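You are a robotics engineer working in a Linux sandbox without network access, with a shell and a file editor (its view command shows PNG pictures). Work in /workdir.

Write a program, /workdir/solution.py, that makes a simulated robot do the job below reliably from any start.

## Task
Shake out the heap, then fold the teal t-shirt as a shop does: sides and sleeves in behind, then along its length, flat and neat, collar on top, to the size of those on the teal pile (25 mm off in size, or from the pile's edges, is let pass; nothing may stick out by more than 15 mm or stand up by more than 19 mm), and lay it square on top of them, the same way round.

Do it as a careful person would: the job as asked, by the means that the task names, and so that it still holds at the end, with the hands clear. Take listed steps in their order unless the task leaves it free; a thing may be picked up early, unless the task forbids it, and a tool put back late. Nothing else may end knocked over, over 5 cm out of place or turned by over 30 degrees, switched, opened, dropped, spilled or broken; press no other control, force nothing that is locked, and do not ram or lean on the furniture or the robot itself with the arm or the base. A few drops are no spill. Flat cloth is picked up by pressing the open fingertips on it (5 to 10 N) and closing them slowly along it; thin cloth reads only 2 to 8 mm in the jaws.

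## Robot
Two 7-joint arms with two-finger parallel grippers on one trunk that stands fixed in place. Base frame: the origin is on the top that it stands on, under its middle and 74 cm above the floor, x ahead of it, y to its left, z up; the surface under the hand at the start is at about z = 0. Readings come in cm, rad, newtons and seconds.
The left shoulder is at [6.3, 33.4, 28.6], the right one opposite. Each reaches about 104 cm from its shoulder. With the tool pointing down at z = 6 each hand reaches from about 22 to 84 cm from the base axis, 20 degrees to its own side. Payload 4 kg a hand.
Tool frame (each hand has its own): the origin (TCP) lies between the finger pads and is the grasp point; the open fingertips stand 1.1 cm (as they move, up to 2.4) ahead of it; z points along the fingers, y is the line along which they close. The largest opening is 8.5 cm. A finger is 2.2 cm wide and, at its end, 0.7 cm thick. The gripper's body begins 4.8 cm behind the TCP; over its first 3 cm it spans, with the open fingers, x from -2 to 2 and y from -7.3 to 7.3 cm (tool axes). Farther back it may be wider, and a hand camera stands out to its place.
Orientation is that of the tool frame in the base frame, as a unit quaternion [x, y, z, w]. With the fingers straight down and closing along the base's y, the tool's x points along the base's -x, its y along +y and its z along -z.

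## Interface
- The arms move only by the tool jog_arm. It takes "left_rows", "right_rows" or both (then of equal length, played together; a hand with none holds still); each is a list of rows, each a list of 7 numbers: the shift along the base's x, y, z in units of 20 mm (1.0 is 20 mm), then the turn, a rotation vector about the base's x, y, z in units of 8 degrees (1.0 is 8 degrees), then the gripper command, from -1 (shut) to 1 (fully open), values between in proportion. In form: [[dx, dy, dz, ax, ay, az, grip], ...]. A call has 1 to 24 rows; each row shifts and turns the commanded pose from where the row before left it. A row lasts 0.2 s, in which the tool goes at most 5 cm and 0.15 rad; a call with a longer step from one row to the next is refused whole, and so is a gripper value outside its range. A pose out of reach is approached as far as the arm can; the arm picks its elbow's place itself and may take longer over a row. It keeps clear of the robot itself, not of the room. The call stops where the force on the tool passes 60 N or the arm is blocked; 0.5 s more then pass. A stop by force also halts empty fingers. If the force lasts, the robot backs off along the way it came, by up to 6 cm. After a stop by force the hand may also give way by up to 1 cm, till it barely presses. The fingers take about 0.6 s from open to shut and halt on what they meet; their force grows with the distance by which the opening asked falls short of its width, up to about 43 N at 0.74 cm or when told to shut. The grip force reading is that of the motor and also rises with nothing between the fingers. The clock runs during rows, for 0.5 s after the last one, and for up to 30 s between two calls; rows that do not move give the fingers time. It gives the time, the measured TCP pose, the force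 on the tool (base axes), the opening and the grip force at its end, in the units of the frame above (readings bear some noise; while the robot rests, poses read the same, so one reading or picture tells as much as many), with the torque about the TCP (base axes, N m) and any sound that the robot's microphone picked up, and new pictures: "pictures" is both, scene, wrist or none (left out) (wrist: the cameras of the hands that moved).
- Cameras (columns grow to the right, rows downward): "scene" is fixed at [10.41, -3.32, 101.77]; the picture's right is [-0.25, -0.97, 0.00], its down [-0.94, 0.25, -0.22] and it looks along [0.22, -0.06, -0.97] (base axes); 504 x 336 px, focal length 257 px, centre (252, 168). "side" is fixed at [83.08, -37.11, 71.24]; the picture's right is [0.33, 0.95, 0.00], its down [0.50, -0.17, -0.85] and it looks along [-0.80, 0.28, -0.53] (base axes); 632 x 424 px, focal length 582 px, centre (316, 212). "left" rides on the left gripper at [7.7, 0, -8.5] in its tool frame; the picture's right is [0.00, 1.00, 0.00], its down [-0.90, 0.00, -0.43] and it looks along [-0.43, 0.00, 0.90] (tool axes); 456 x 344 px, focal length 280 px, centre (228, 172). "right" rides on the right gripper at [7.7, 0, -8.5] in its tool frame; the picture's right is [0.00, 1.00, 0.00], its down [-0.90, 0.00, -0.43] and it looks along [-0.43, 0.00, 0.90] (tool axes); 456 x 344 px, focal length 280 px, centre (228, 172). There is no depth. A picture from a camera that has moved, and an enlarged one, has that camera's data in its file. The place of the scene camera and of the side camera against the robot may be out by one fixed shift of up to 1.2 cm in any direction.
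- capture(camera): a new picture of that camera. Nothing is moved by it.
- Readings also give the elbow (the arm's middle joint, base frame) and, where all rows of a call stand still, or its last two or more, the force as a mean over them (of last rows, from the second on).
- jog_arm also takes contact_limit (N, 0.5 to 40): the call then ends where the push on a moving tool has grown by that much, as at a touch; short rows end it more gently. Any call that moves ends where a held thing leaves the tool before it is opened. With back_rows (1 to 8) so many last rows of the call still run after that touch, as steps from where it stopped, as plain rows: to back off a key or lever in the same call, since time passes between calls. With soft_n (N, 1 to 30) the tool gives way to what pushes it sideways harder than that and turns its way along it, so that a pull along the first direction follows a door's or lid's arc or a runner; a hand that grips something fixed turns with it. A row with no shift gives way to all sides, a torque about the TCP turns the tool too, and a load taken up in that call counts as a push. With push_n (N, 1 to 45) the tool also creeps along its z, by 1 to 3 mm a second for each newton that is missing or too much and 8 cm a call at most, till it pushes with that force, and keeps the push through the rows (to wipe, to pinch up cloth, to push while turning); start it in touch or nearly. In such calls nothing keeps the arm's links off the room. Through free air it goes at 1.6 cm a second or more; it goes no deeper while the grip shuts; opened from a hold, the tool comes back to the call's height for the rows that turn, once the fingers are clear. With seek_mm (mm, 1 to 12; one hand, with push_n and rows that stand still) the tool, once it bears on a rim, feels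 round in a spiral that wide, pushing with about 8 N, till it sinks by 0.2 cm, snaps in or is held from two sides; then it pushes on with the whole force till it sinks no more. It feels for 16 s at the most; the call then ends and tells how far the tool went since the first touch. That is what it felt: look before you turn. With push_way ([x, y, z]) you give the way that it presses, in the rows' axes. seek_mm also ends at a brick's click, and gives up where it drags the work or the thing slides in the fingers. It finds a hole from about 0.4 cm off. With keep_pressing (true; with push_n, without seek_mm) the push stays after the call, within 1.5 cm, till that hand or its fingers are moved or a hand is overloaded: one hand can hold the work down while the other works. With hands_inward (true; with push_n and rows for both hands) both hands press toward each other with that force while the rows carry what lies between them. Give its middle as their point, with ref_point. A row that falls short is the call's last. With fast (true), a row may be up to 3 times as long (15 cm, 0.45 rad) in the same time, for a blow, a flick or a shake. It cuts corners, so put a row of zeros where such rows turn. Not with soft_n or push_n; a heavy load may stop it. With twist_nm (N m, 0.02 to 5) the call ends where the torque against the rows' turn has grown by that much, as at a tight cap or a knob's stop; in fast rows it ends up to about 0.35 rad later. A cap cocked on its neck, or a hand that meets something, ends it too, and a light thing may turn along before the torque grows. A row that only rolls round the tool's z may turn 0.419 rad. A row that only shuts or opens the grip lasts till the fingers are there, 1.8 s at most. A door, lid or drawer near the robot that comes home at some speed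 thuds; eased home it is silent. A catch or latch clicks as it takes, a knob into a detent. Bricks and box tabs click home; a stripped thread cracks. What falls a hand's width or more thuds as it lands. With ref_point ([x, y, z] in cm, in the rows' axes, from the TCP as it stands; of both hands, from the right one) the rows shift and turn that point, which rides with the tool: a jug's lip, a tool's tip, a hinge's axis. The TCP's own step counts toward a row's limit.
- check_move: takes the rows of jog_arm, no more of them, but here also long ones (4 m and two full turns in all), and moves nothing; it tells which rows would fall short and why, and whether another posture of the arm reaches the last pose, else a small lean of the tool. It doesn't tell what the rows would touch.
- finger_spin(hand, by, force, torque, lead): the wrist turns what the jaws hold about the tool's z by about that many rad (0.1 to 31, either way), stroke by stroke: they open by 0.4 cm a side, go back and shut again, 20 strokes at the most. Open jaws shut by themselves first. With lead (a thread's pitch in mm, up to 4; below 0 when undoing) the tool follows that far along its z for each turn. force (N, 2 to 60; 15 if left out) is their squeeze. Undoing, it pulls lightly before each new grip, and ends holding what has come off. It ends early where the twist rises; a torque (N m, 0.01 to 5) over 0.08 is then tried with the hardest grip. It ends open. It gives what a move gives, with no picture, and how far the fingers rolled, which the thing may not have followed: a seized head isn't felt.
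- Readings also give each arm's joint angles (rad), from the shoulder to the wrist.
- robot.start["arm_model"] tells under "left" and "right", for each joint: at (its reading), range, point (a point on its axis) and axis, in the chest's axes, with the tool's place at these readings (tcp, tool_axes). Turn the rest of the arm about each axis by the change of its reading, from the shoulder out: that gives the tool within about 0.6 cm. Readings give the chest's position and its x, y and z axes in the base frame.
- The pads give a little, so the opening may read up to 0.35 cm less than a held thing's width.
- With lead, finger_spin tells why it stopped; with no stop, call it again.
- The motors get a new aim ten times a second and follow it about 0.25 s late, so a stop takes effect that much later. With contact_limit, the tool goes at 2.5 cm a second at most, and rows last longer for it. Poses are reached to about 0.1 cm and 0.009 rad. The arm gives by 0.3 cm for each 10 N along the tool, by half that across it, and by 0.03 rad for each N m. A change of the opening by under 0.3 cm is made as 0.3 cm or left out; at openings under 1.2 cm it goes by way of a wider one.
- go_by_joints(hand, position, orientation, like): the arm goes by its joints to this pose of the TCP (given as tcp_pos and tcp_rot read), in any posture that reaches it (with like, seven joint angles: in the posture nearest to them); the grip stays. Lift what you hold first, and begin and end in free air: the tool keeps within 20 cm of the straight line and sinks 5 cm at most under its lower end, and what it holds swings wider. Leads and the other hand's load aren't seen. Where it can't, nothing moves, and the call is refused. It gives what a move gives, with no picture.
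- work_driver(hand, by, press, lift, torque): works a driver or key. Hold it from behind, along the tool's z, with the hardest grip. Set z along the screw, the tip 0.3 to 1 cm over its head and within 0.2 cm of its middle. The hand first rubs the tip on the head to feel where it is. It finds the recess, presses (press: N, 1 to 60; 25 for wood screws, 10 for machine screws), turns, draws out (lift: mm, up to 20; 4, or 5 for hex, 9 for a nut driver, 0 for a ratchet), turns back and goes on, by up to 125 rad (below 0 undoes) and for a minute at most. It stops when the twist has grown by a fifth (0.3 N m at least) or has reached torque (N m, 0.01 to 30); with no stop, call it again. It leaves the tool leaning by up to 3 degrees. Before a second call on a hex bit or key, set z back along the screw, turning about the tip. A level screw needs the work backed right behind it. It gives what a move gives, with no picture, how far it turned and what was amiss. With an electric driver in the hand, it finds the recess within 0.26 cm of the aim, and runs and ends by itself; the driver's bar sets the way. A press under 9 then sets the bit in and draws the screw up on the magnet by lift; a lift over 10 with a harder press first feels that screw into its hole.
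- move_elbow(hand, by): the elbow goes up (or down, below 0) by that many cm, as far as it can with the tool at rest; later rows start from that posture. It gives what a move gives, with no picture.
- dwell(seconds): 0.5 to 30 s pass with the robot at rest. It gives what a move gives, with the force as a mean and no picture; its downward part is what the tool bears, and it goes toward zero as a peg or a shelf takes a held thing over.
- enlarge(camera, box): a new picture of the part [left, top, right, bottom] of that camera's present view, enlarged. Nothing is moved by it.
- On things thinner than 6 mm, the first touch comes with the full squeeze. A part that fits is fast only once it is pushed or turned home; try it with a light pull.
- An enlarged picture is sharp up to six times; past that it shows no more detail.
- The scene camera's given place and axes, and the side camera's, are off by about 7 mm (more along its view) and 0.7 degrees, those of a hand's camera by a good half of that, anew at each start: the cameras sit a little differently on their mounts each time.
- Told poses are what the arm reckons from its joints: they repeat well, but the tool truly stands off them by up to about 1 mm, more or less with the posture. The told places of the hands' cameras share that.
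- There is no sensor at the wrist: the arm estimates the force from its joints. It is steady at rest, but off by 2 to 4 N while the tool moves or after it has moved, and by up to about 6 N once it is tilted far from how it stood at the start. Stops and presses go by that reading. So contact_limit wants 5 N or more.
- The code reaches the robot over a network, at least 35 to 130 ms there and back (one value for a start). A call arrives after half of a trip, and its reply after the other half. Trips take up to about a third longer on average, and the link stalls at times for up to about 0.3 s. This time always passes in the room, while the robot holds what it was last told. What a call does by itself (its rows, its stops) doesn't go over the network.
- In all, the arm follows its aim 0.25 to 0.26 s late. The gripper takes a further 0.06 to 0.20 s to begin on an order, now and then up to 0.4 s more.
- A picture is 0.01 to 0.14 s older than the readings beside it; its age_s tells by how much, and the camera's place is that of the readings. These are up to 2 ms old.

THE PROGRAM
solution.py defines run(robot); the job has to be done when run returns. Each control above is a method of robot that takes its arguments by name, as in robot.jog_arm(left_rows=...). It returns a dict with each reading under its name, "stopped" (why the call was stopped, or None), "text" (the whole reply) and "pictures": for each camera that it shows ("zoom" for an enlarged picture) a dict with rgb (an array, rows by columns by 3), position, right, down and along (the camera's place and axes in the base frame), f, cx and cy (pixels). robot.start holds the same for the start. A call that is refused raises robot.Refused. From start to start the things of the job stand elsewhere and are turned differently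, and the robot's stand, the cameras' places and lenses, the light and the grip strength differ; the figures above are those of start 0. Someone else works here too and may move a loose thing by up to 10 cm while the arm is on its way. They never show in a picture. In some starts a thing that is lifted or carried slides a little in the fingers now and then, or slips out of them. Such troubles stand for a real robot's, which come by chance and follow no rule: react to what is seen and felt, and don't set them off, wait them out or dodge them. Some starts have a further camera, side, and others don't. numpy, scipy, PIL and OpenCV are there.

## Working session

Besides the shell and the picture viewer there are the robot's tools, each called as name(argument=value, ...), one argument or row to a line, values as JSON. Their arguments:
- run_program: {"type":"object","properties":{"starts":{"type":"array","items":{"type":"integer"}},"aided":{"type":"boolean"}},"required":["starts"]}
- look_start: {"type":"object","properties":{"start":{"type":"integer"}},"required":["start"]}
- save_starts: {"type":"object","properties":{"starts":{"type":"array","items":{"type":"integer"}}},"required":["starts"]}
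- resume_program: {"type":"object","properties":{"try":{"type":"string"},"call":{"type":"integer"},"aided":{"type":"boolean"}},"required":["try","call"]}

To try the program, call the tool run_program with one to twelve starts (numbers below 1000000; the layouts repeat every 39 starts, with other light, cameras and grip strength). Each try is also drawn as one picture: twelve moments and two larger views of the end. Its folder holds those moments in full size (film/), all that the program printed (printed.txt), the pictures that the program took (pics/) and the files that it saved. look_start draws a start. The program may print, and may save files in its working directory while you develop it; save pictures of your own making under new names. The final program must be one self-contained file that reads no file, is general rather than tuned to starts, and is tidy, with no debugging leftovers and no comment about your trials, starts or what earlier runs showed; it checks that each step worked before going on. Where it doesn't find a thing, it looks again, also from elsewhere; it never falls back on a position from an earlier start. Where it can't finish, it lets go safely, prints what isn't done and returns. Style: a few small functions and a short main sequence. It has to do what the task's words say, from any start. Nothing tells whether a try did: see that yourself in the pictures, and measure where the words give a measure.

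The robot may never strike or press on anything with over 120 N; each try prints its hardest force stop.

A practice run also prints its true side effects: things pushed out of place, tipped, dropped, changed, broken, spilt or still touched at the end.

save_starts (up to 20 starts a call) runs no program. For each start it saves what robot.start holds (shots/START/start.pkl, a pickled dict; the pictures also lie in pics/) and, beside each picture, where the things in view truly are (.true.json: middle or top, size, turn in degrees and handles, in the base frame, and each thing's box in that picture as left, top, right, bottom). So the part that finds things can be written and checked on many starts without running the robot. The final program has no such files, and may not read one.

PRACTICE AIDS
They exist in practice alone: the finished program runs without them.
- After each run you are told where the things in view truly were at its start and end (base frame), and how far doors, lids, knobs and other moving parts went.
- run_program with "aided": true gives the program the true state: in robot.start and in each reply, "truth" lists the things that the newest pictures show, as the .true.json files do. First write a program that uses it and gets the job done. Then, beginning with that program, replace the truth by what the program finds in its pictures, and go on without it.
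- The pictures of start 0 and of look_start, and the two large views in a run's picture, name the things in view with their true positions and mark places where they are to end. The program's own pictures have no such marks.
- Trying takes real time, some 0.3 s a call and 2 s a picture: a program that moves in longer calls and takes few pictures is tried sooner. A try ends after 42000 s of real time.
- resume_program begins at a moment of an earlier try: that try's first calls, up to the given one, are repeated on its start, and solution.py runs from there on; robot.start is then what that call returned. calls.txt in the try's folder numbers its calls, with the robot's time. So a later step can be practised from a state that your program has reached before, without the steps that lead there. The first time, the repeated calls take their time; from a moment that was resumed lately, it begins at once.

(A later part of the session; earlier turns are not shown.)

View /workdir/view/a.png

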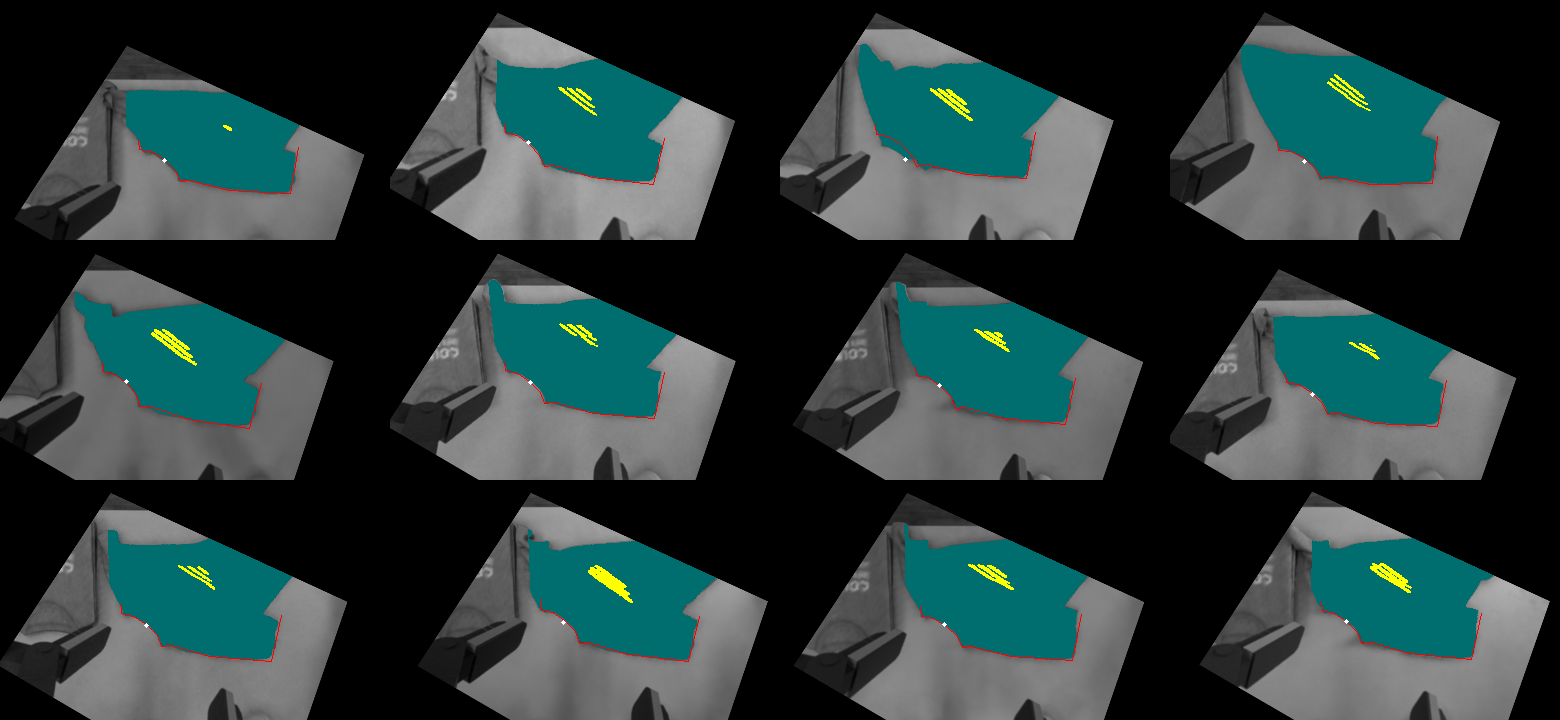

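```bash
cd /workdir; ls; ls runs src tools; cat src/core.py
```

```text
pics
runs
shots
solution.py
src
start0
tools
view
runs:
002_start1
004_start0
005_start1
005_start16
005_start30
006_start0
006_start1
006_start12
006_start16
006_start23
006_start28
006_start3
006_start34
006_start5
006_start6
006_start7
006_start9
007_start0
007_start1
007_start12
007_start16
007_start23
007_start28
007_start3
007_start34
007_start5
007_start6
007_start7
007_start9

src:
base.py
core.py
e1.py
e2.py
e3.py
e4.py
ident.py
st.py

tools:
common.py
fake.py
faketruth.py
k0.py
lg.py
pics.py
pk.py
sheet.py
sheet2.py
t1.py
t2.py
"""Shake out a heaped t-shirt, fold it like those on the pile and lay it on top of them.

Lengths are in cm and headings in degrees from the base's x. Places on the shirt are (u, v): u runs
from the collar's points to the hem and v from the middle to the side.
"""
from types import SimpleNamespace

import cv2
import numpy as np
from scipy import ndimage, optimize
from scipy.spatial.transform import Rotation

HANDS = ("left", "right")
SIDE = {"left": 1, "right": -1}
UP = np.array([0.0, 0.0, 1.0])
CELL = 0.3
CORNER = np.array([0.0, -90.0])

LENGTH, HALF_HEM, SLEEVE_END = 67.5, 22.7, 36.0
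COLLAR = [(2.0, -9.7), (0.0, -7.7), (1.7, -4.5), (2.2, 0.0), (1.7, 4.5), (0.0, 7.7), (2.0, 9.7)]
SHOULDER = COLLAR + [(6.8, 20.8), (17.3, SLEEVE_END), (29.8, 29.6)]


class Trouble(Exception):
    """A step did not work."""


# ---------------------------------------------------------------- geometry

def unit(v):
    return np.asarray(v, float) / (np.linalg.norm(v) + 1e-12)


def way(heading):
    return np.array([np.cos(np.radians(heading)), np.sin(np.radians(heading)), 0.0])


def bearing(v):
    return np.degrees(np.arctan2(v[1], v[0]))


def at_height(p, z=0.0):
    return np.array([p[0], p[1], z], float)


def tool(fingers, camera):
    """Tool orientation from the way the fingers point and the side that the camera is on."""
    z = unit(fingers)
    y = unit(np.cross(z, camera))
    return Rotation.from_matrix(np.column_stack([np.cross(y, z), y, z]))


def posture(hand, p, rot):
    """Joint angles that reach a pose with the elbow on top."""
    side, axes, upper, fore = SIDE[hand], rot.as_matrix(), 42.08, 31.44
    wrist = np.asarray(p, float) - 30.95 * axes[:, 2] - [6.0, 33.0 * side, 28.57]
    d, swing = np.linalg.norm(wrist), np.arctan2(wrist[1], wrist[0])
    q4 = np.arccos(np.clip((d * d - upper ** 2 - fore ** 2) / (2 * upper * fore), -1, 1))
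    q2 = np.arccos(wrist[2] / d) - np.arctan2(fore * np.sin(q4), upper + fore * np.cos(q4))
    m = Rotation.from_euler("ZY", [swing, q2 + q4]).as_matrix().T @ axes * [-1, -1, 1]
    q5, q6, q7 = np.arctan2(m[1, 2], m[0, 2]), np.arccos(np.clip(m[2, 2], -1, 1)), np.arctan2(m[2, 1], -m[2, 0])
    if abs(q5) > 2.2:
        q5, q6, q7 = q5 - np.pi * np.sign(q5), -q6, q7 - np.pi * np.sign(q7)
    return np.array([-side * swing, q2, 0.0, q4, side * q5, q6, side * q7])


def aim(hand, p, camera, lean=0):
    """Fingers as nearly down, or leaning outward by as nearly lean, as the arm can hold them at p."""
    if not isinstance(camera, Rotation):
        camera = tool(-UP, way(camera))
    axis = np.cross(unit([p[0] - 6.0, p[1] - 33.0 * SIDE[hand], 0.0]), UP)
    best = (-np.inf, None)
    for tilt in sorted(range(-60, 125, 3), key=lambda t: abs(t - lean)):
        rot = Rotation.from_rotvec(axis * np.radians(tilt)) * camera
        q = posture(hand, p, rot)
        room = min(2.36 - q[3], q[3] - 0.55, 1.86 - abs(q[5]), q[1] + 0.8)
        if room >= 0:
            return rot
        best = max(best, (room, rot), key=lambda b: b[0])
    return best[1]


def view_pose(eye, target, top=(1.0, 0.0, 0.0)):
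    """Tool pose that puts a hand camera at eye, looking at target."""
    along = unit(np.subtract(target, eye))
    rot = tool(along, top) * Rotation.from_euler("y", 25.5, degrees=True)
    return np.asarray(eye, float) - rot.apply([7.7, 0.0, -8.5]), rot


def meeting_point(lines):
    """The point nearest to lines given as (point, direction)."""
    across = [np.eye(3) - np.outer(unit(d), unit(d)) for _, d in lines]
    return np.linalg.solve(sum(across), sum(a @ p for a, (p, _) in zip(across, lines)))


# ---------------------------------------------------------------- seeing

def colours(pic):
    """Masks of the cloth, print included, and of the print's yellow, and the brightness."""
    r, g, b = cv2.split(cv2.GaussianBlur(np.asarray(pic["rgb"], np.float32), (0, 0), 0.9) + 1.5)
    teal = (r < 0.70 * g) & (b > 0.72 * g) & (b < 1.5 * g)
    teal = ndimage.binary_opening(teal)
    cloth = ndimage.binary_fill_holes(teal)
    return cloth, cloth & (r > 0.9 * g) & (b < 0.68 * g), g


def rays(pic, cols, rows):
    a, b = (np.asarray(cols) + 0.5 - pic["cx"]) / pic["f"], (np.asarray(rows) + 0.5 - pic["cy"]) / pic["f"]
    return np.multiply.outer(a, pic["right"]) + np.multiply.outer(b, pic["down"]) + pic["along"]


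def largest(mask):
    labels, count = ndimage.label(mask)
    return labels == 1 + np.argmax(np.bincount(labels.ravel())[1:]) if count else mask


class Plan:
    """A picture redrawn as seen from straight above, true for what lies at height z."""

    def __init__(self, pic, z=0.5):
        self.eye = np.asarray(pic["position"], float)
        x, y = np.meshgrid(CORNER[0] + CELL * np.arange(310), CORNER[1] + CELL * np.arange(560), indexing="ij")
        self.xyz = np.stack([x, y, np.full_like(x, z)], -1)
        d = self.xyz - self.eye
        depth = np.maximum(d @ pic["along"], 1e-3)
        cols, rows = (np.float32(pic[c] - 0.5 + pic["f"] * (d @ pic[axis]) / depth) for c, axis in (("cx", "right"), ("cy", "down")))
        cloth, yellow, light = (cv2.remap(np.float32(m), cols, rows, cv2.INTER_LINEAR) for m in colours(pic))
        self.cloth, self.yellow, self.light = cloth > 0.5, yellow > 0.5, light
        self.seen = light > 0

    def keep(self, mask):
        """Take only the largest piece of cloth within mask for the shirt."""
        self.seen &= mask | ~self.cloth
        self.cloth = largest(self.cloth & mask)
        self.yellow &= self.cloth
        if self.cloth.sum() * CELL ** 2 < 150:
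            raise Trouble("the shirt is not in sight")
        return self

    def inside(self, box, margin):
        d = self.xyz - box.middle
        return ((abs(d @ way(box.heading)) < box.length / 2 + margin)
                & (abs(d @ way(box.heading + 90)) < box.width / 2 + margin))

    def sample(self, image, points):
        cells = (np.asarray(points)[..., :2] - CORNER) / CELL
        return ndimage.map_coordinates(image, np.moveaxis(cells, -1, 0), order=1, output=float)

    def rim(self):
        return self.xyz[self.cloth & ~ndimage.binary_erosion(self.cloth)]

    def edge(self, start, direction):
        """Where the cloth ends on the way from a point on it."""
        line = start + np.outer(np.arange(0, 90, 0.1), direction)
        return line[np.argmax(self.sample(np.float32(self.cloth), line) < 0.5)]

    def fit(self, outline, headings):
        """Where a part of the shirt's outline lies best: origin, heading of u and how well, up to 1."""
        outline = np.asarray(outline, float)
        run = np.r_[0, np.cumsum(np.linalg.norm(np.diff(outline, axis=0), axis=1))]
        points = np.column_stack([np.interp(np.arange(0, run[-1], 0.8), run, c) for c in outline.T])
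        inward = np.gradient(points, axis=0) @ [[0, -1], [1, 0]] / 0.8
        signed = cv2.GaussianBlur(np.float32(2.0 * self.cloth - 1) * self.seen, (0, 0), 0.5 / CELL)

        def score(origins, heading, band):
            axes = np.array([way(heading), way(heading + 90)])[:, :2]
            sides = [self.sample(signed, origins[..., None, :2] + (points + s * band * inward) @ axes) for s in (1, -1)]
            return np.minimum(sides[0], -sides[1]).mean(-1)

        rim = self.rim()[::2]
        tries = [(score(rim - 2.2 * way(h), h, 1.5), h) for h in headings]
        scores, heading = max(tries, key=lambda t: t[0].max())
        first = np.r_[(rim[scores.argmax()] - 2.2 * way(heading))[:2], heading]
        best = optimize.minimize(lambda p: -score(p[:2], p[2], 0.8), first, method="Nelder-Mead",
                                 options={"initial_simplex": first + np.vstack([np.zeros(3), np.diag([1, 1, 3])]), "xatol": 0.05, "fatol": 1e-3}).x
        return at_height(best), best[2], score(best[:2], best[2], 1.5)


def lowest_ray(pic, holder):
    """The line of sight to the lowest tip of the cloth that hangs from holder."""
    cloth = colours(pic)[0]
    rows, cols = np.nonzero(cloth)
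    d, to_holder = rays(pic, cols, rows), at_height(holder - pic["position"])
    points = d * (to_holder @ to_holder / np.maximum(d @ to_holder, 1e-6))[:, None]
    cloth[rows, cols] = np.linalg.norm(points[:, :2] - to_holder[:2], axis=1) < 24
    hanging = largest(cloth)[rows, cols]
    if hanging.sum() < 300:
        raise Trouble("no cloth hangs from the hand")
    points = points[hanging]
    return np.asarray(pic["position"], float), points[points[:, 2] < points[:, 2].min() + 1.0].mean(0) - 0.6 * UP


def box_round(plan):
    """The smallest rectangle round the cloth; its heading points from the collar past the print."""
    middle, size, turn = cv2.minAreaRect(np.float32(plan.xyz[plan.cloth][:, :2]))
    middle, heading = at_height(middle), turn + (90 if size[1] > size[0] else 0)
    if plan.yellow.any() and (plan.xyz[plan.yellow].mean(0) - middle) @ way(heading) < 0:
        heading += 180
    return SimpleNamespace(middle=middle, heading=bearing(way(heading)), length=max(size), width=min(size))


def table_end(plan, axis, span):
    """Where the bright table top gives way to the floor, going forward (axis 0) or right (axis 1)."""
    across = plan.xyz[..., 1 - axis]
    light = np.where(plan.seen & ~plan.cloth & (across > span[0]) & (across < span[1]), plan.light, np.nan)
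    known = np.isfinite(light).sum(1 - axis) > 20
    places = plan.xyz[..., axis].mean(1 - axis)[known]
    profile = np.nanmedian(np.compress(known, light, axis), 1 - axis)
    drop = np.gradient(ndimage.gaussian_filter1d(profile, 2)) * (1 if axis else -1)
    return places[np.argmax(np.where(abs(places) > 45, drop, 0))]
```

```bash
cd /workdir; cat src/base.py; cat src/e4.py
```

```text
import time
import numpy as np, cv2
from scipy.spatial.transform import Rotation as Rot, Slerp

HANDS = ("left", "right")
SIDE = {"left": 1, "right": -1}
LIM = np.array([3.05, 2.19, 3.05, 2.53, 3.05, 2.04, 3.05])

def unit(v):
    v = np.asarray(v, float)
    return v / (np.linalg.norm(v) + 1e-12)

def tool(z, y):
    z = unit(z); y = np.asarray(y, float); y = unit(y - z * (y @ z))
    return Rot.from_matrix(np.column_stack([np.cross(y, z), y, z]))

def toolx(z, x):
    return tool(z, np.cross(z, x))

def hd(deg):
    a = np.radians(deg); return np.array([np.cos(a), np.sin(a), 0])

def down(cam=0.0):
    """fingers down, camera on the side of heading cam"""
    return toolx([0, 0, -1], hd(cam))

def rz(a): return np.array([[np.cos(a), -np.sin(a), 0], [np.sin(a), np.cos(a), 0], [0, 0, 1]])
def ry(a): return np.array([[np.cos(a), 0, np.sin(a)], [0, 1, 0], [-np.sin(a), 0, np.cos(a)]])

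def posture(h, p, R):
    s = SIDE[h]; M = R.as_matrix()
    w = np.asarray(p, float) - 30.95 * M[:, 2] - [6, 33 * s, 28.57]
    d = np.linalg.norm(w); a, b = 42.08, 31.44
    az = np.arctan2(w[1], w[0])
    q4 = np.pi - np.arccos(np.clip((a * a + b * b - d * d) / (2 * a * b), -1, 1))
    q2 = np.arccos(w[2] / d) - np.arccos(np.clip((a * a + d * d - b * b) / (2 * a * d), -1, 1))
    N = (rz(az) @ ry(q2 + q4)).T @ M @ rz(np.pi)
    q6 = np.arccos(np.clip(N[2, 2], -1, 1)); q5 = np.arctan2(N[1, 2], N[0, 2]); q7 = np.arctan2(N[2, 1], -N[2, 0])
    if abs(q5) > 2.2:
        q6 = -q6; q5 -= np.pi * np.sign(q5); q7 -= np.pi * np.sign(q7)
    return np.array([-s * az, q2, 0, q4, s * q5, q6, s * q7])

def margin(h, p, R):
    q = posture(h, p, R)
    return min((LIM - abs(q)).min(), q[3] - 0.3)

def aim(h, p, cam, want=0):
    """fingers as nearly down (or at tilt want) as the arm can hold them at p"""
    e = unit([p[0] - 6, p[1] - 33 * SIDE[h], 0]); axis = np.cross(e, [0, 0, 1]); best = None
    for tilt in sorted(range(-60, 125, 4), key=lambda t: abs(t - want)):
        R = Rot.from_rotvec(axis * np.radians(tilt)) * down(cam)
        q = posture(h, p, R); m = min(2.36 - q[3], q[3] - 0.55, 1.86 - abs(q[5]), q[1] + 0.8)
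        if m >= 0: return R
        if best is None or m > best[0]: best = (m, R)
    return best[1]

def gw(w): return float(np.clip(w / 4.25 - 1, -1, 1))

def L(*a):
    with open("log.txt", "a") as f: print(*a, file=f)

class Bot:
    def __init__(s, robot):
        s.r = robot; s.s = robot.start; s.t0 = time.time(); s.truth = None; s.n = -1
        s.grip = {h: (-1.0 if s.s[h + "_grasp_force"] > 10 or s.s[h + "_width"] < 1.2 else gw(s.s[h + "_width"])) for h in HANDS}
        s.note(s.s)
    def note(s, r):
        s.n += 1
        if r.get("stopped"): L("  !! call", s.n, r["stopped"])
        for t in r.get("truth", []) or []:
            if t["name"] == "teal t-shirt": s.truth = t
    def pos(s, h): return np.array(s.s[h + "_tcp_pos"], float)
    def rot(s, h): return Rot.from_quat(s.s[h + "_tcp_rot"])
    def log(s, tag):
        r = s.s
        L(f"[{tag}] call={s.n} t={r['t']} real={time.time()-s.t0:.0f}" + (f" STOP {r['stopped']}" if r['stopped'] else ""))
        for h in HANDS:
            L("   ", h[0], r[h + "_tcp_pos"], "F", r[h + "_force"], "w", r[h + "_width"], r[h + "_grasp_force"], np.round(r[h + "_joint angles"],1).tolist())
    def tr(s):
        t = s.truth
        if t: L("    T", t["own_corners"], "neck", t["neck"], "open", t["lies_open"], "top", t["top_z"], {k:v for k,v in t.items() if k not in ("own_corners","neck","lies_open","top_z","name","box","corners","centre")})
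    def go(s, h, p, R):
        if not isinstance(R, Rot): R = aim(h, p, R)
        s.s = s.r.go_by_joints(hand=h, position=list(map(float, p)), orientation=R.as_quat().tolist(), like=posture(h, p, R).tolist())
        s.note(s.s)
    def jog(s, rows, **kw):
        s.s = s.r.jog_arm(**{h + "_rows": [list(map(float, x)) for x in v] for h, v in rows.items()}, **kw)
        for h, v in rows.items(): s.grip[h] = v[-1][6]
        s.note(s.s)
        return s.s
    def path(s, *legs, step=4.5, turn=0.14, **kw):
        """legs: dicts hand -> (p, R, grip), optional 'n' rows"""
        hands = [h for h in HANDS if any(h in l for l in legs)]
        cur = {h: (s.pos(h), s.rot(h), s.grip[h]) for h in hands}; rows = {h: [] for h in hands}
        for l in legs:
            n = l.get("n", 1); d = {}
            for h in hands:
                g = list(l.get(h, ())) + [None] * 3
                p, R, w = [c if x is None else x for x, c in zip(g, cur[h])]
                if not isinstance(R, Rot): R = aim(h, p, R)
                p = np.asarray(p, float); dp = p - cur[h][0]; dr = (R * cur[h][1].inv()).as_rotvec()
                d[h] = (dp, dr, cur[h][2], w); cur[h] = (p, R, w)
                n = max(n, int(np.ceil(np.linalg.norm(dp) / l.get("step", step))), int(np.ceil(np.linalg.norm(dr) / l.get("turn", turn))))
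            for h, (dp, dr, w0, w1) in d.items():
                rows[h] += [[*(dp / n / 2), *(np.degrees(dr) / n / 8), w0 + (w1 - w0) * (i + 1) / n] for i in range(n)]
        N = len(rows[hands[0]])
        for i in range(0, N, 24):
            s.jog({h: rows[h][i:i + 24] for h in hands}, **kw)
            if s.s["stopped"]: break
        return s.s
    def cap(s, c, tag="x"):
        r = s.r.capture(camera=c); s.note(r)
        s.keep(r["pictures"][c], tag + "_" + c)
        return r["pictures"][c]
    def keep(s, pic, tag):
        import pickle
        pickle.dump(dict(pic=pic, truth=s.truth, state={k: v for k, v in s.s.items() if k not in ("pictures", "text")}), open(f"p{s.n:03d}_{tag}.pkl", "wb"))
    def zoom(s, c, box):
        r = s.r.enlarge(camera=c, box=[int(x) for x in box]); s.note(r)
        return r["pictures"]["zoom"]

def look(h, eye, at, up=(0, 0, 1)):
    """TCP pose that puts the hand camera at eye, looking at a point"""
    al = unit(np.asarray(at, float) - eye); dn = -np.asarray(up, float); dn = unit(dn - al * (dn @ al))
    C = np.column_stack([np.cross(dn, al), dn, al])
    T = np.column_stack([[0, 1, 0], [-0.9023, 0, -0.4311], [-0.4311, 0, 0.9023]])
    R = Rot.from_matrix(C @ T.T)
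    return np.asarray(eye, float) - R.apply([7.7, 0, -8.5]), R
UP = np.array([0, 0, 1.0])
def tipz(w): return 1.1 + 1.3 * np.sqrt(max(0, 1 - (w / 8.5) ** 2))
def flat(p): return np.array([p[0], p[1], 0.0])
def head(d): return np.degrees(np.arctan2(d[1], d[0]))
def ramp(a, b, st=0.2): return np.linspace(a, b, int(np.ceil(abs(a - b) / st)) + 1)[1:]

def pinch(b, pts, w=5.0, thick=0.3, force=7, still=0):
    b.path({h: (flat(P) + 9 * UP, R, gw(w)) for h, (P, R) in pts.items()},
           {**{h: (flat(P) + (tipz(w) + thick + 0.4) * UP,) for h, (P, R) in pts.items()}, "step": 3}); b.log("near")
    rows = [[0] * 6 + [g] for g in [gw(w)] * still + list(ramp(gw(w), -1)) + [-1]]
    try:
        b.jog({h: rows for h in pts}, push_n=force, push_way=[0, 0, -1]); b.log("shut")
    except b.r.Refused as e:
        L("refused", e)
        for h in pts: b.jog({h: rows}, push_n=force); b.log("shut")

def release(b, hands, w=4.0, rise=14, away=(0, 0, 0)):
    b.path({**{h: (None, None, gw(w)) for h in hands}, "n": 5}, {"n": 1}, {h: (b.pos(h) + rise * UP + away, head(b.rot(h).apply([1, 0, 0]))) for h in hands})

def shake(b, hands, d, n=2):
    d = np.array(d) / 2
    seq = [d, 0 * d, -d, 0 * d] * n
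    b.jog({h: [[*x, 0, 0, 0, -1] for x in seq] for h in hands}, fast=True)

def shots(b, tag, cams=("scene", "side")):
    for c in cams:
        try: b.cap(c, tag)
        except b.r.Refused: pass
    b.log(tag); b.tr()

def pts(b):
    t = b.truth; o = [np.array(p) for p in t["own_corners"]]
    return np.array(t["neck"]), o[1], o[0], o[2], o[3]   # N, HA, HB, SA, SB

def top(b, g, tag):
    yc = g.yn - 33
    b.path({"left": ([38, g.py + 6, 42], 0, 1), "right": ([40, min(yc, -25), 45], -10, 1)})
    b.path({"right": look("right", [38, yc, 73], [36, yc, 0], [1, 0, 0])}); shots(b, tag, ("right", "scene", "side"))
    b.path({"right": ([42, -36, 40], -20)})

class G: pass

def front(b, g):
    t = b.truth; c = np.array(t["centre"]); S = np.array(t["own_corners"][2])
    d = unit(flat(S - c)); P = flat(S - 2.2 * d); cam = head(d)
    while cam > 60: cam -= 180
    RA = toolx([0.2, 1, 0], [0, 0, -1])
    b.go("right", [45, -50, 45], 0)
    b.go("right", [54, -38, 27], RA)
    b.go("left", *look("left", [c[0] + 12, c[1] + 2, 52], flat(c) + [-2, 0, 0], [1, -0.6, 0])); shots(b, "heap", ("left", "scene"))
    b.go("left", P + [0, 0, 25], cam)
    pinch(b, {"left": (P, None)}, still=g.k % 2 * 2)
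    b.path({"left": (P + [0, 0, 20],)}, {"left": ([42, -2, 60], -40)}, {"left": ([48, -6, 99], -40)}); b.log("lift")
    shake(b, ["left"], [0, 0, -9], 1); shots(b, "hang", ("right",))
    b.path({"right": ([42, -36, 27],)}); shots(b, "hang2", ("right",))
    T = np.array(min(b.truth["own_corners"], key=lambda p: p[2]))
    z = RA.apply([0, 0, 1]); Gp = T + [0, 0, 1.8]
    b.path({"right": (Gp - 12 * z,)}); shots(b, "pre", ("right",))
    Gp = Gp + 0.5 * z
    b.path({"right": (Gp,), "step": 3}, {"right": (None, None, -1), "n": 10}, {"n": 1}); shots(b, "got", ("right",))
    X = min(62, g.far - 5); x0 = max(25, X - 34); yl = min(20, g.py - 14); yr = yl - 68
    b.path({"left": ([40, 4, 80], -10), "right": ([42, -33, 42], toolx([0.4, 0.8, -1], [0, -1, 0]))},
           {"left": ([x0, yl, 54], 0), "right": ([x0, yr, 52], -90)})
    shake(b, HANDS, [0, 0, -6], 1); shots(b, "diag")
    b.path({"left": ([x0 + 2, yl, 44], 0), "right": ([x0 + 2, yr, 44], -90)}, {"left": ([X, yl, 13], 0), "right": ([X, yr, 13], -90)})
    b.path({"left": (None, None, 0.2), "n": 6}, {"left": ([X - 6, yl - 6, 30], -10, 1)}, {"left": look("left", [X - 18, yl - 24, 52], [X - 27, yl - 24, 0], [1, -0.5, 0])})
    shots(b, "see", ("left", "scene", "side"))

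def side_hold(b, g, v, u):
    N, HA, HB, SA, SB = pts(b); a = head(SB - N) + 71.6
    P = N + (u - 2.6) * hd(a) + v * hd(a - 90)
    pinch(b, {"left": (P, a)})
    g.yl = g.yn - u; dz = 22.5 - v; dist = np.hypot(66 - u, dz); g.dz = dz
    g.yr = g.yl - np.sqrt((dist - 4) ** 2 - dz ** 2)
    b.path({"left": (flat(P) + [3, 3, 20], a - 15), "right": ([52, g.yr + 2, 26], -90)}, two(g, 42, 59))
    b.log("slack")
    if g.k % 3 != 2:
        b.jog({"right": [[0, -0.5, 0, 0, 0, 0, -1]] * 9}, contact_limit=5); b.log("taut"); L("dist", np.linalg.norm(b.pos("left") - b.pos("right")), dist)
        g.yr = b.pos("right")[1] + 1.0
    else: g.yr -= 2.5
    b.path(two(g, 42, 59)); shake(b, HANDS, [0, 0, -7], 2); shots(b, "s1")

def two(g, x, z, **k):
    return {"left": ([x, g.yl, z], -90), "right": ([x, g.yr, z + g.dz], -90), **k}

def over_edge(b, g, *rest):
    b.path(two(g, g.far + 8, 54), two(g, g.far + 9, 27), *rest)

def ridge_a(b, g):
    N, HA, HB, SA, SB = pts(b); ok = np.linalg.norm(HA - HB) > 42
    e = unit(flat(HA - HB)) if ok else hd(0)
    H = HA - 9.0 * e if ok else HB + 37 * e
    u = unit(flat(H - 14.7 * e - N)); v = np.array([-u[1], u[0], 0])
    PL, PR = N + 2.9 * u + 14.7 * v, H - 3 * u
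    pinch(b, {"left": (PL, head(u)), "right": (PR, head(u))})
    g.yl = g.yn - 5.5; g.yr = g.yl - max(np.linalg.norm(flat(PL - PR)) + 0.3, 57); g.dz = 0
    b.path(two(g, (PL[0] + PR[0]) / 2 - 6, 20), two(g, 48, 58)); shake(b, HANDS, [0, 0, -6], 1); shots(b, "s2")

def fold_side(b, g, xf, S, H, sgn):
    """sgn +1: the far side comes toward the robot"""
    PL = flat(S) + [-2.0 * sgn, -1.5, 0]; PR = flat(H) + [-2.5 * sgn, 2.5, 0]
    if PL[0] > g.far - 3 or S[2] < -1.5:
        PL = np.array([g.far - 3, g.yn - 15 + 0.5 * max(0, 50 - (g.far - 3 - (xf - 28.6))), 0])
    PL[0] = max(PL[0], 14); PR[0] = min(PR[0], g.far - 2.5)
    cl, cr = (-29, -45) if sgn > 0 else (-150, -45)
    if sgn < 0: cl = 29 - 90
    pinch(b, {"left": (PL, cl), "right": (PR, cr)})
    rl = abs(PL[0] - xf) if sgn > 0 else 21.0; rr = abs(PR[0] - xf)
    legs = []
    for a in np.radians([30, 60, 90, 120, 150, 180]):
        f = a / np.pi; leg = {}
        for h, P, r, cam in (("left", PL, rl, cl), ("right", PR, rr, cr)):
            r0 = abs(P[0] - xf); rad = r0 + (r - 1.0 - r0) * min(1, 2 * f)
            leg[h] = ([xf + sgn * rad * np.cos(a), P[1], 3.3 + 0.8 * r * np.sin(a) + 1.0 * f], cam)
        legs.append({**leg, "step": 3.5})
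    b.path(*legs); shots(b, "fold2"); release(b, HANDS)

def pairp(c, z, a, half, cam):
    """hands across heading a about c, the left one on the left"""
    P = {h: flat(c) + SIDE[h] * half * hd(a + 90) + z * UP for h in HANDS}
    return {h: (P[h], aim(h, P[h] + (z == 0) * 3 * UP, cam + a, 32 if z > 15 and a > 30 else 0)) for h in HANDS}

def strip_axis(b):
    N, HA, HB, SA, SB = pts(b); u = unit(flat((HA + HB) / 2 - N))
    return flat(N) - 2.6 * u, u

def c_lay(b, g, cam, half, u0):
    e = hd(g.a); c = g.c
    b.path({**pairp(c + 21.5 * e, 37.5 + 5.5 - u0, g.a, half, cam), "step": 3.5}); shots(b, "hem")
    legs = [pairp(c + (18.6 - r * np.cos(np.radians(t))) * e, 6.5 + r * np.sin(np.radians(t)), g.a, half, cam)
            for t, r in ((75, 30), (55, 29.5), (35, 30), (15, 31), (2, 37.2 - u0 - 0.5))]
    b.path(*[{**l, "step": 3.5} for l in legs]); shots(b, "put"); release(b, HANDS)

def end_shoulders(b, g, faceup, close, jbend):
    O, u = strip_axis(b); u0, half = 5.5, 11.3
    a0 = head(u) if faceup else head(-u); cam = {(0, "v"): 0, (0, "u"): -90, (1, "v"): 0, (1, "u"): 90}[(faceup, close)]
    c0 = O + u0 * u
    pinch(b, pairp(c0, 0, a0, half, cam), thick=0.7)
    e = hd(g.a); m = np.array([max(c0[0], 40), c0[1] - 8, 0])
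    if jbend:
        yp = g.py - 14.3
        b.path(pairp(c0 + 5 * u, 22, a0, half, cam), pairp(m + [0, -2, 0], 50, a0 - 25, half, cam)); shots(b, "up")
        b.path(*[{**pairp(p, z, a, half, cam), "step": 3} for p, z, a in (([g.px - 13, yp + 3], 54, 45), ([g.px - 9, g.py - 2], 55, 12), (g.c - 1 * e, 55, g.a))]); shots(b, "over")
    else:
        b.path(pairp(c0 + 5 * u, 22, a0, half, cam), pairp(m, 48, a0 * 0.6, half, cam), pairp(m + [2, 4, 0], 70, a0 * 0.15, half, cam)); shots(b, "up")
        b.path({**pairp(g.c - 14 * e, 69, g.a, half, cam), "step": 3}); shots(b, "over")
    c_lay(b, g, cam, half, u0)

def end_middle(b, g):
    O, u = strip_axis(b); half = 11.3; c0 = O + 37.3 * u; a0 = head(u); e = hd(g.a)
    pinch(b, pairp(c0, 0, a0, half, 90), thick=0.7)
    b.path(pairp(c0 - 5 * u, 20, a0, half, 90), pairp([42, g.yn - 20], 44, a0 / 2, half, 90)); shots(b, "up")
    b.path({**pairp(g.c - 19 * e, 45, g.a, half, 90), "step": 3.5}); shots(b, "over")
    b.path({**pairp(g.c + 16.5 * e, 11, g.a, half, 90), "step": 3.5}, pairp(g.c + 17 * e, 8, g.a, half, 90)); shots(b, "put"); release(b, HANDS)

def end_packet(b, g, close):
    O, u = strip_axis(b); N, HA, HB, SA, SB = pts(b); H = flat(HA + HB) / 2 - 3 * u; a = head(u)
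    pinch(b, {"right": (H, a)}, w=8.0, thick=0.5)
    F = O + 36 * u; r = np.linalg.norm(H - F)
    b.path(*[{"right": (F + (r - t / 180) * np.cos(np.radians(t)) * u + (3.5 + 0.8 * r * np.sin(np.radians(t)) + t / 120) * UP, a + t / 4), "step": 3.5} for t in (30, 60, 90, 120, 150, 180)])
    release(b, ["right"]); top(b, g, "packet")
    N, HA, HB, SA, SB = pts(b); u0 = max(7.5, (flat(HA + HB) / 2 - O) @ u + 2.5); L("u0", u0); u0 = min(u0, 12)
    half = 11.3; cam = 0 if close == "v" else -90; a0 = head(-u); c0 = O + u0 * u; e = hd(g.a)
    pinch(b, pairp(c0, 0, a0, half, cam), w=6.0, thick=1.2)
    b.path(pairp(c0 + 4 * u, 20, a0, half, cam), pairp([max(c0[0], 42), c0[1]], 38, a0 / 2, half, cam)); shots(b, "up")
    b.path({**pairp(g.c + 20 * e, 46 - u0, g.a, half, cam), "step": 3.5}); shots(b, "over")
    b.path(*[{**pairp(g.c + x * e, z, g.a, half, cam), "step": 3} for x, z in ((19, 42 - u0), (-16 + u0, 12), (-18 + u0, 8))]); shots(b, "put"); release(b, HANDS)

PLAN = {0: (3, "sv"), 1: (2, "sv"), 3: (1, "su"), 5: (2, "jv"), 6: (3, "m"), 7: (2, "pv"), 9: (1, "ju"), 12: (2, "su"), 16: (1, "pu"), 23: (3, "su"), 28: (3, "m"), 34: (2, "pv")}

def run(robot):
    b = Bot(robot); sid = ident(robot); g = G(); g.k = STARTS.index(sid); route, end = PLAN[sid]; b.log(f"start {sid} {route} {end}"); b.tr()
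    pile = max((t for t in robot.start["truth"] if t["name"].startswith("folded")), key=lambda t: t["centre"][2])
    g.c = flat(pile["centre"]); g.px, g.py = g.c[:2]; g.a = pile["yaw"] - 90
    g.far = 57 + 5 * np.ceil((g.px - 37.5) / 5); g.yn = 5 * round(g.py / 5) - 23
    front(b, g)
    if route == 1:
        side_hold(b, g, 14.7, 5.5); X = g.far - 3.5
        b.path(two(g, 24, 56), two(g, 25, 43), two(g, X, 5, step=3.5), two(g, X + 0.5, 3.5)); shots(b, "lay1")
        b.path({"right": ([X - 4, g.yr, 9],), "step": 2}, {"right": ([X - 6.5, g.yr, 4.2],), "step": 2}); release(b, HANDS); top(b, g, "flat2")
        N, HA, HB, SA, SB = pts(b); fold_side(b, g, (N[0] - 14.3 + HA[0] + 9.0) / 2, SA, HA, -1)
    else:
        side_hold(b, g, 21, 8); X = max(18, g.far - 50)
        over_edge(b, g, two(g, g.far - 12, 15), two(g, X + 2, 7), two(g, X, 3.5)); shots(b, "lay1")
        release(b, HANDS); top(b, g, "flat1")
        ridge_a(b, g)
        if route == 2:
            X = max(18, g.far - 53)
            over_edge(b, g, two(g, g.far - 10, 26), two(g, X + 3, 6), two(g, X, 3.5)); shots(b, "lay2")
            release(b, HANDS); top(b, g, "flat2")
            N, HA, HB, SA, SB = pts(b); fold_side(b, g, X - 2 + 28.6, SB, HB, 1)
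        else:
            X = max(20, g.far - 45)
            over_edge(b, g, two(g, X, 28)); shots(b, "lay2")
            N, HA, HB, SA, SB = pts(b); xf = np.clip(HB[0] - 8.5, X + 2, X + 16); L("xf", xf - X)
            b.path(two(g, xf, 29, step=3.5), two(g, xf + 10, 25, step=3.5), two(g, xf + 26, 6, step=3.5), two(g, xf + 27, 3.8)); shots(b, "fold2")
            release(b, HANDS)
    top(b, g, "strip")
    if end[0] in "sj": end_shoulders(b, g, int(route == 3), end[1], end[0] == "j")
    elif end == "m": end_middle(b, g)
    else: end_packet(b, g, end[1])
    b.path({"right": ([42, -25, 35], 10, 1), "left": ([42, g.py + 4, 35], 0, 1)})
    b.path({"left": look("left", [g.px + 3, g.py, 58], [g.px - 6, g.py, 0], [1, 0, 0])}); shots(b, "end", ("left", "scene", "side"))
    b.path({"right": look("right", [g.px + 4, g.py - 50, 24], [g.px, g.py, 0], [0, 0, 1])}); shots(b, "endside", ("right",))
```

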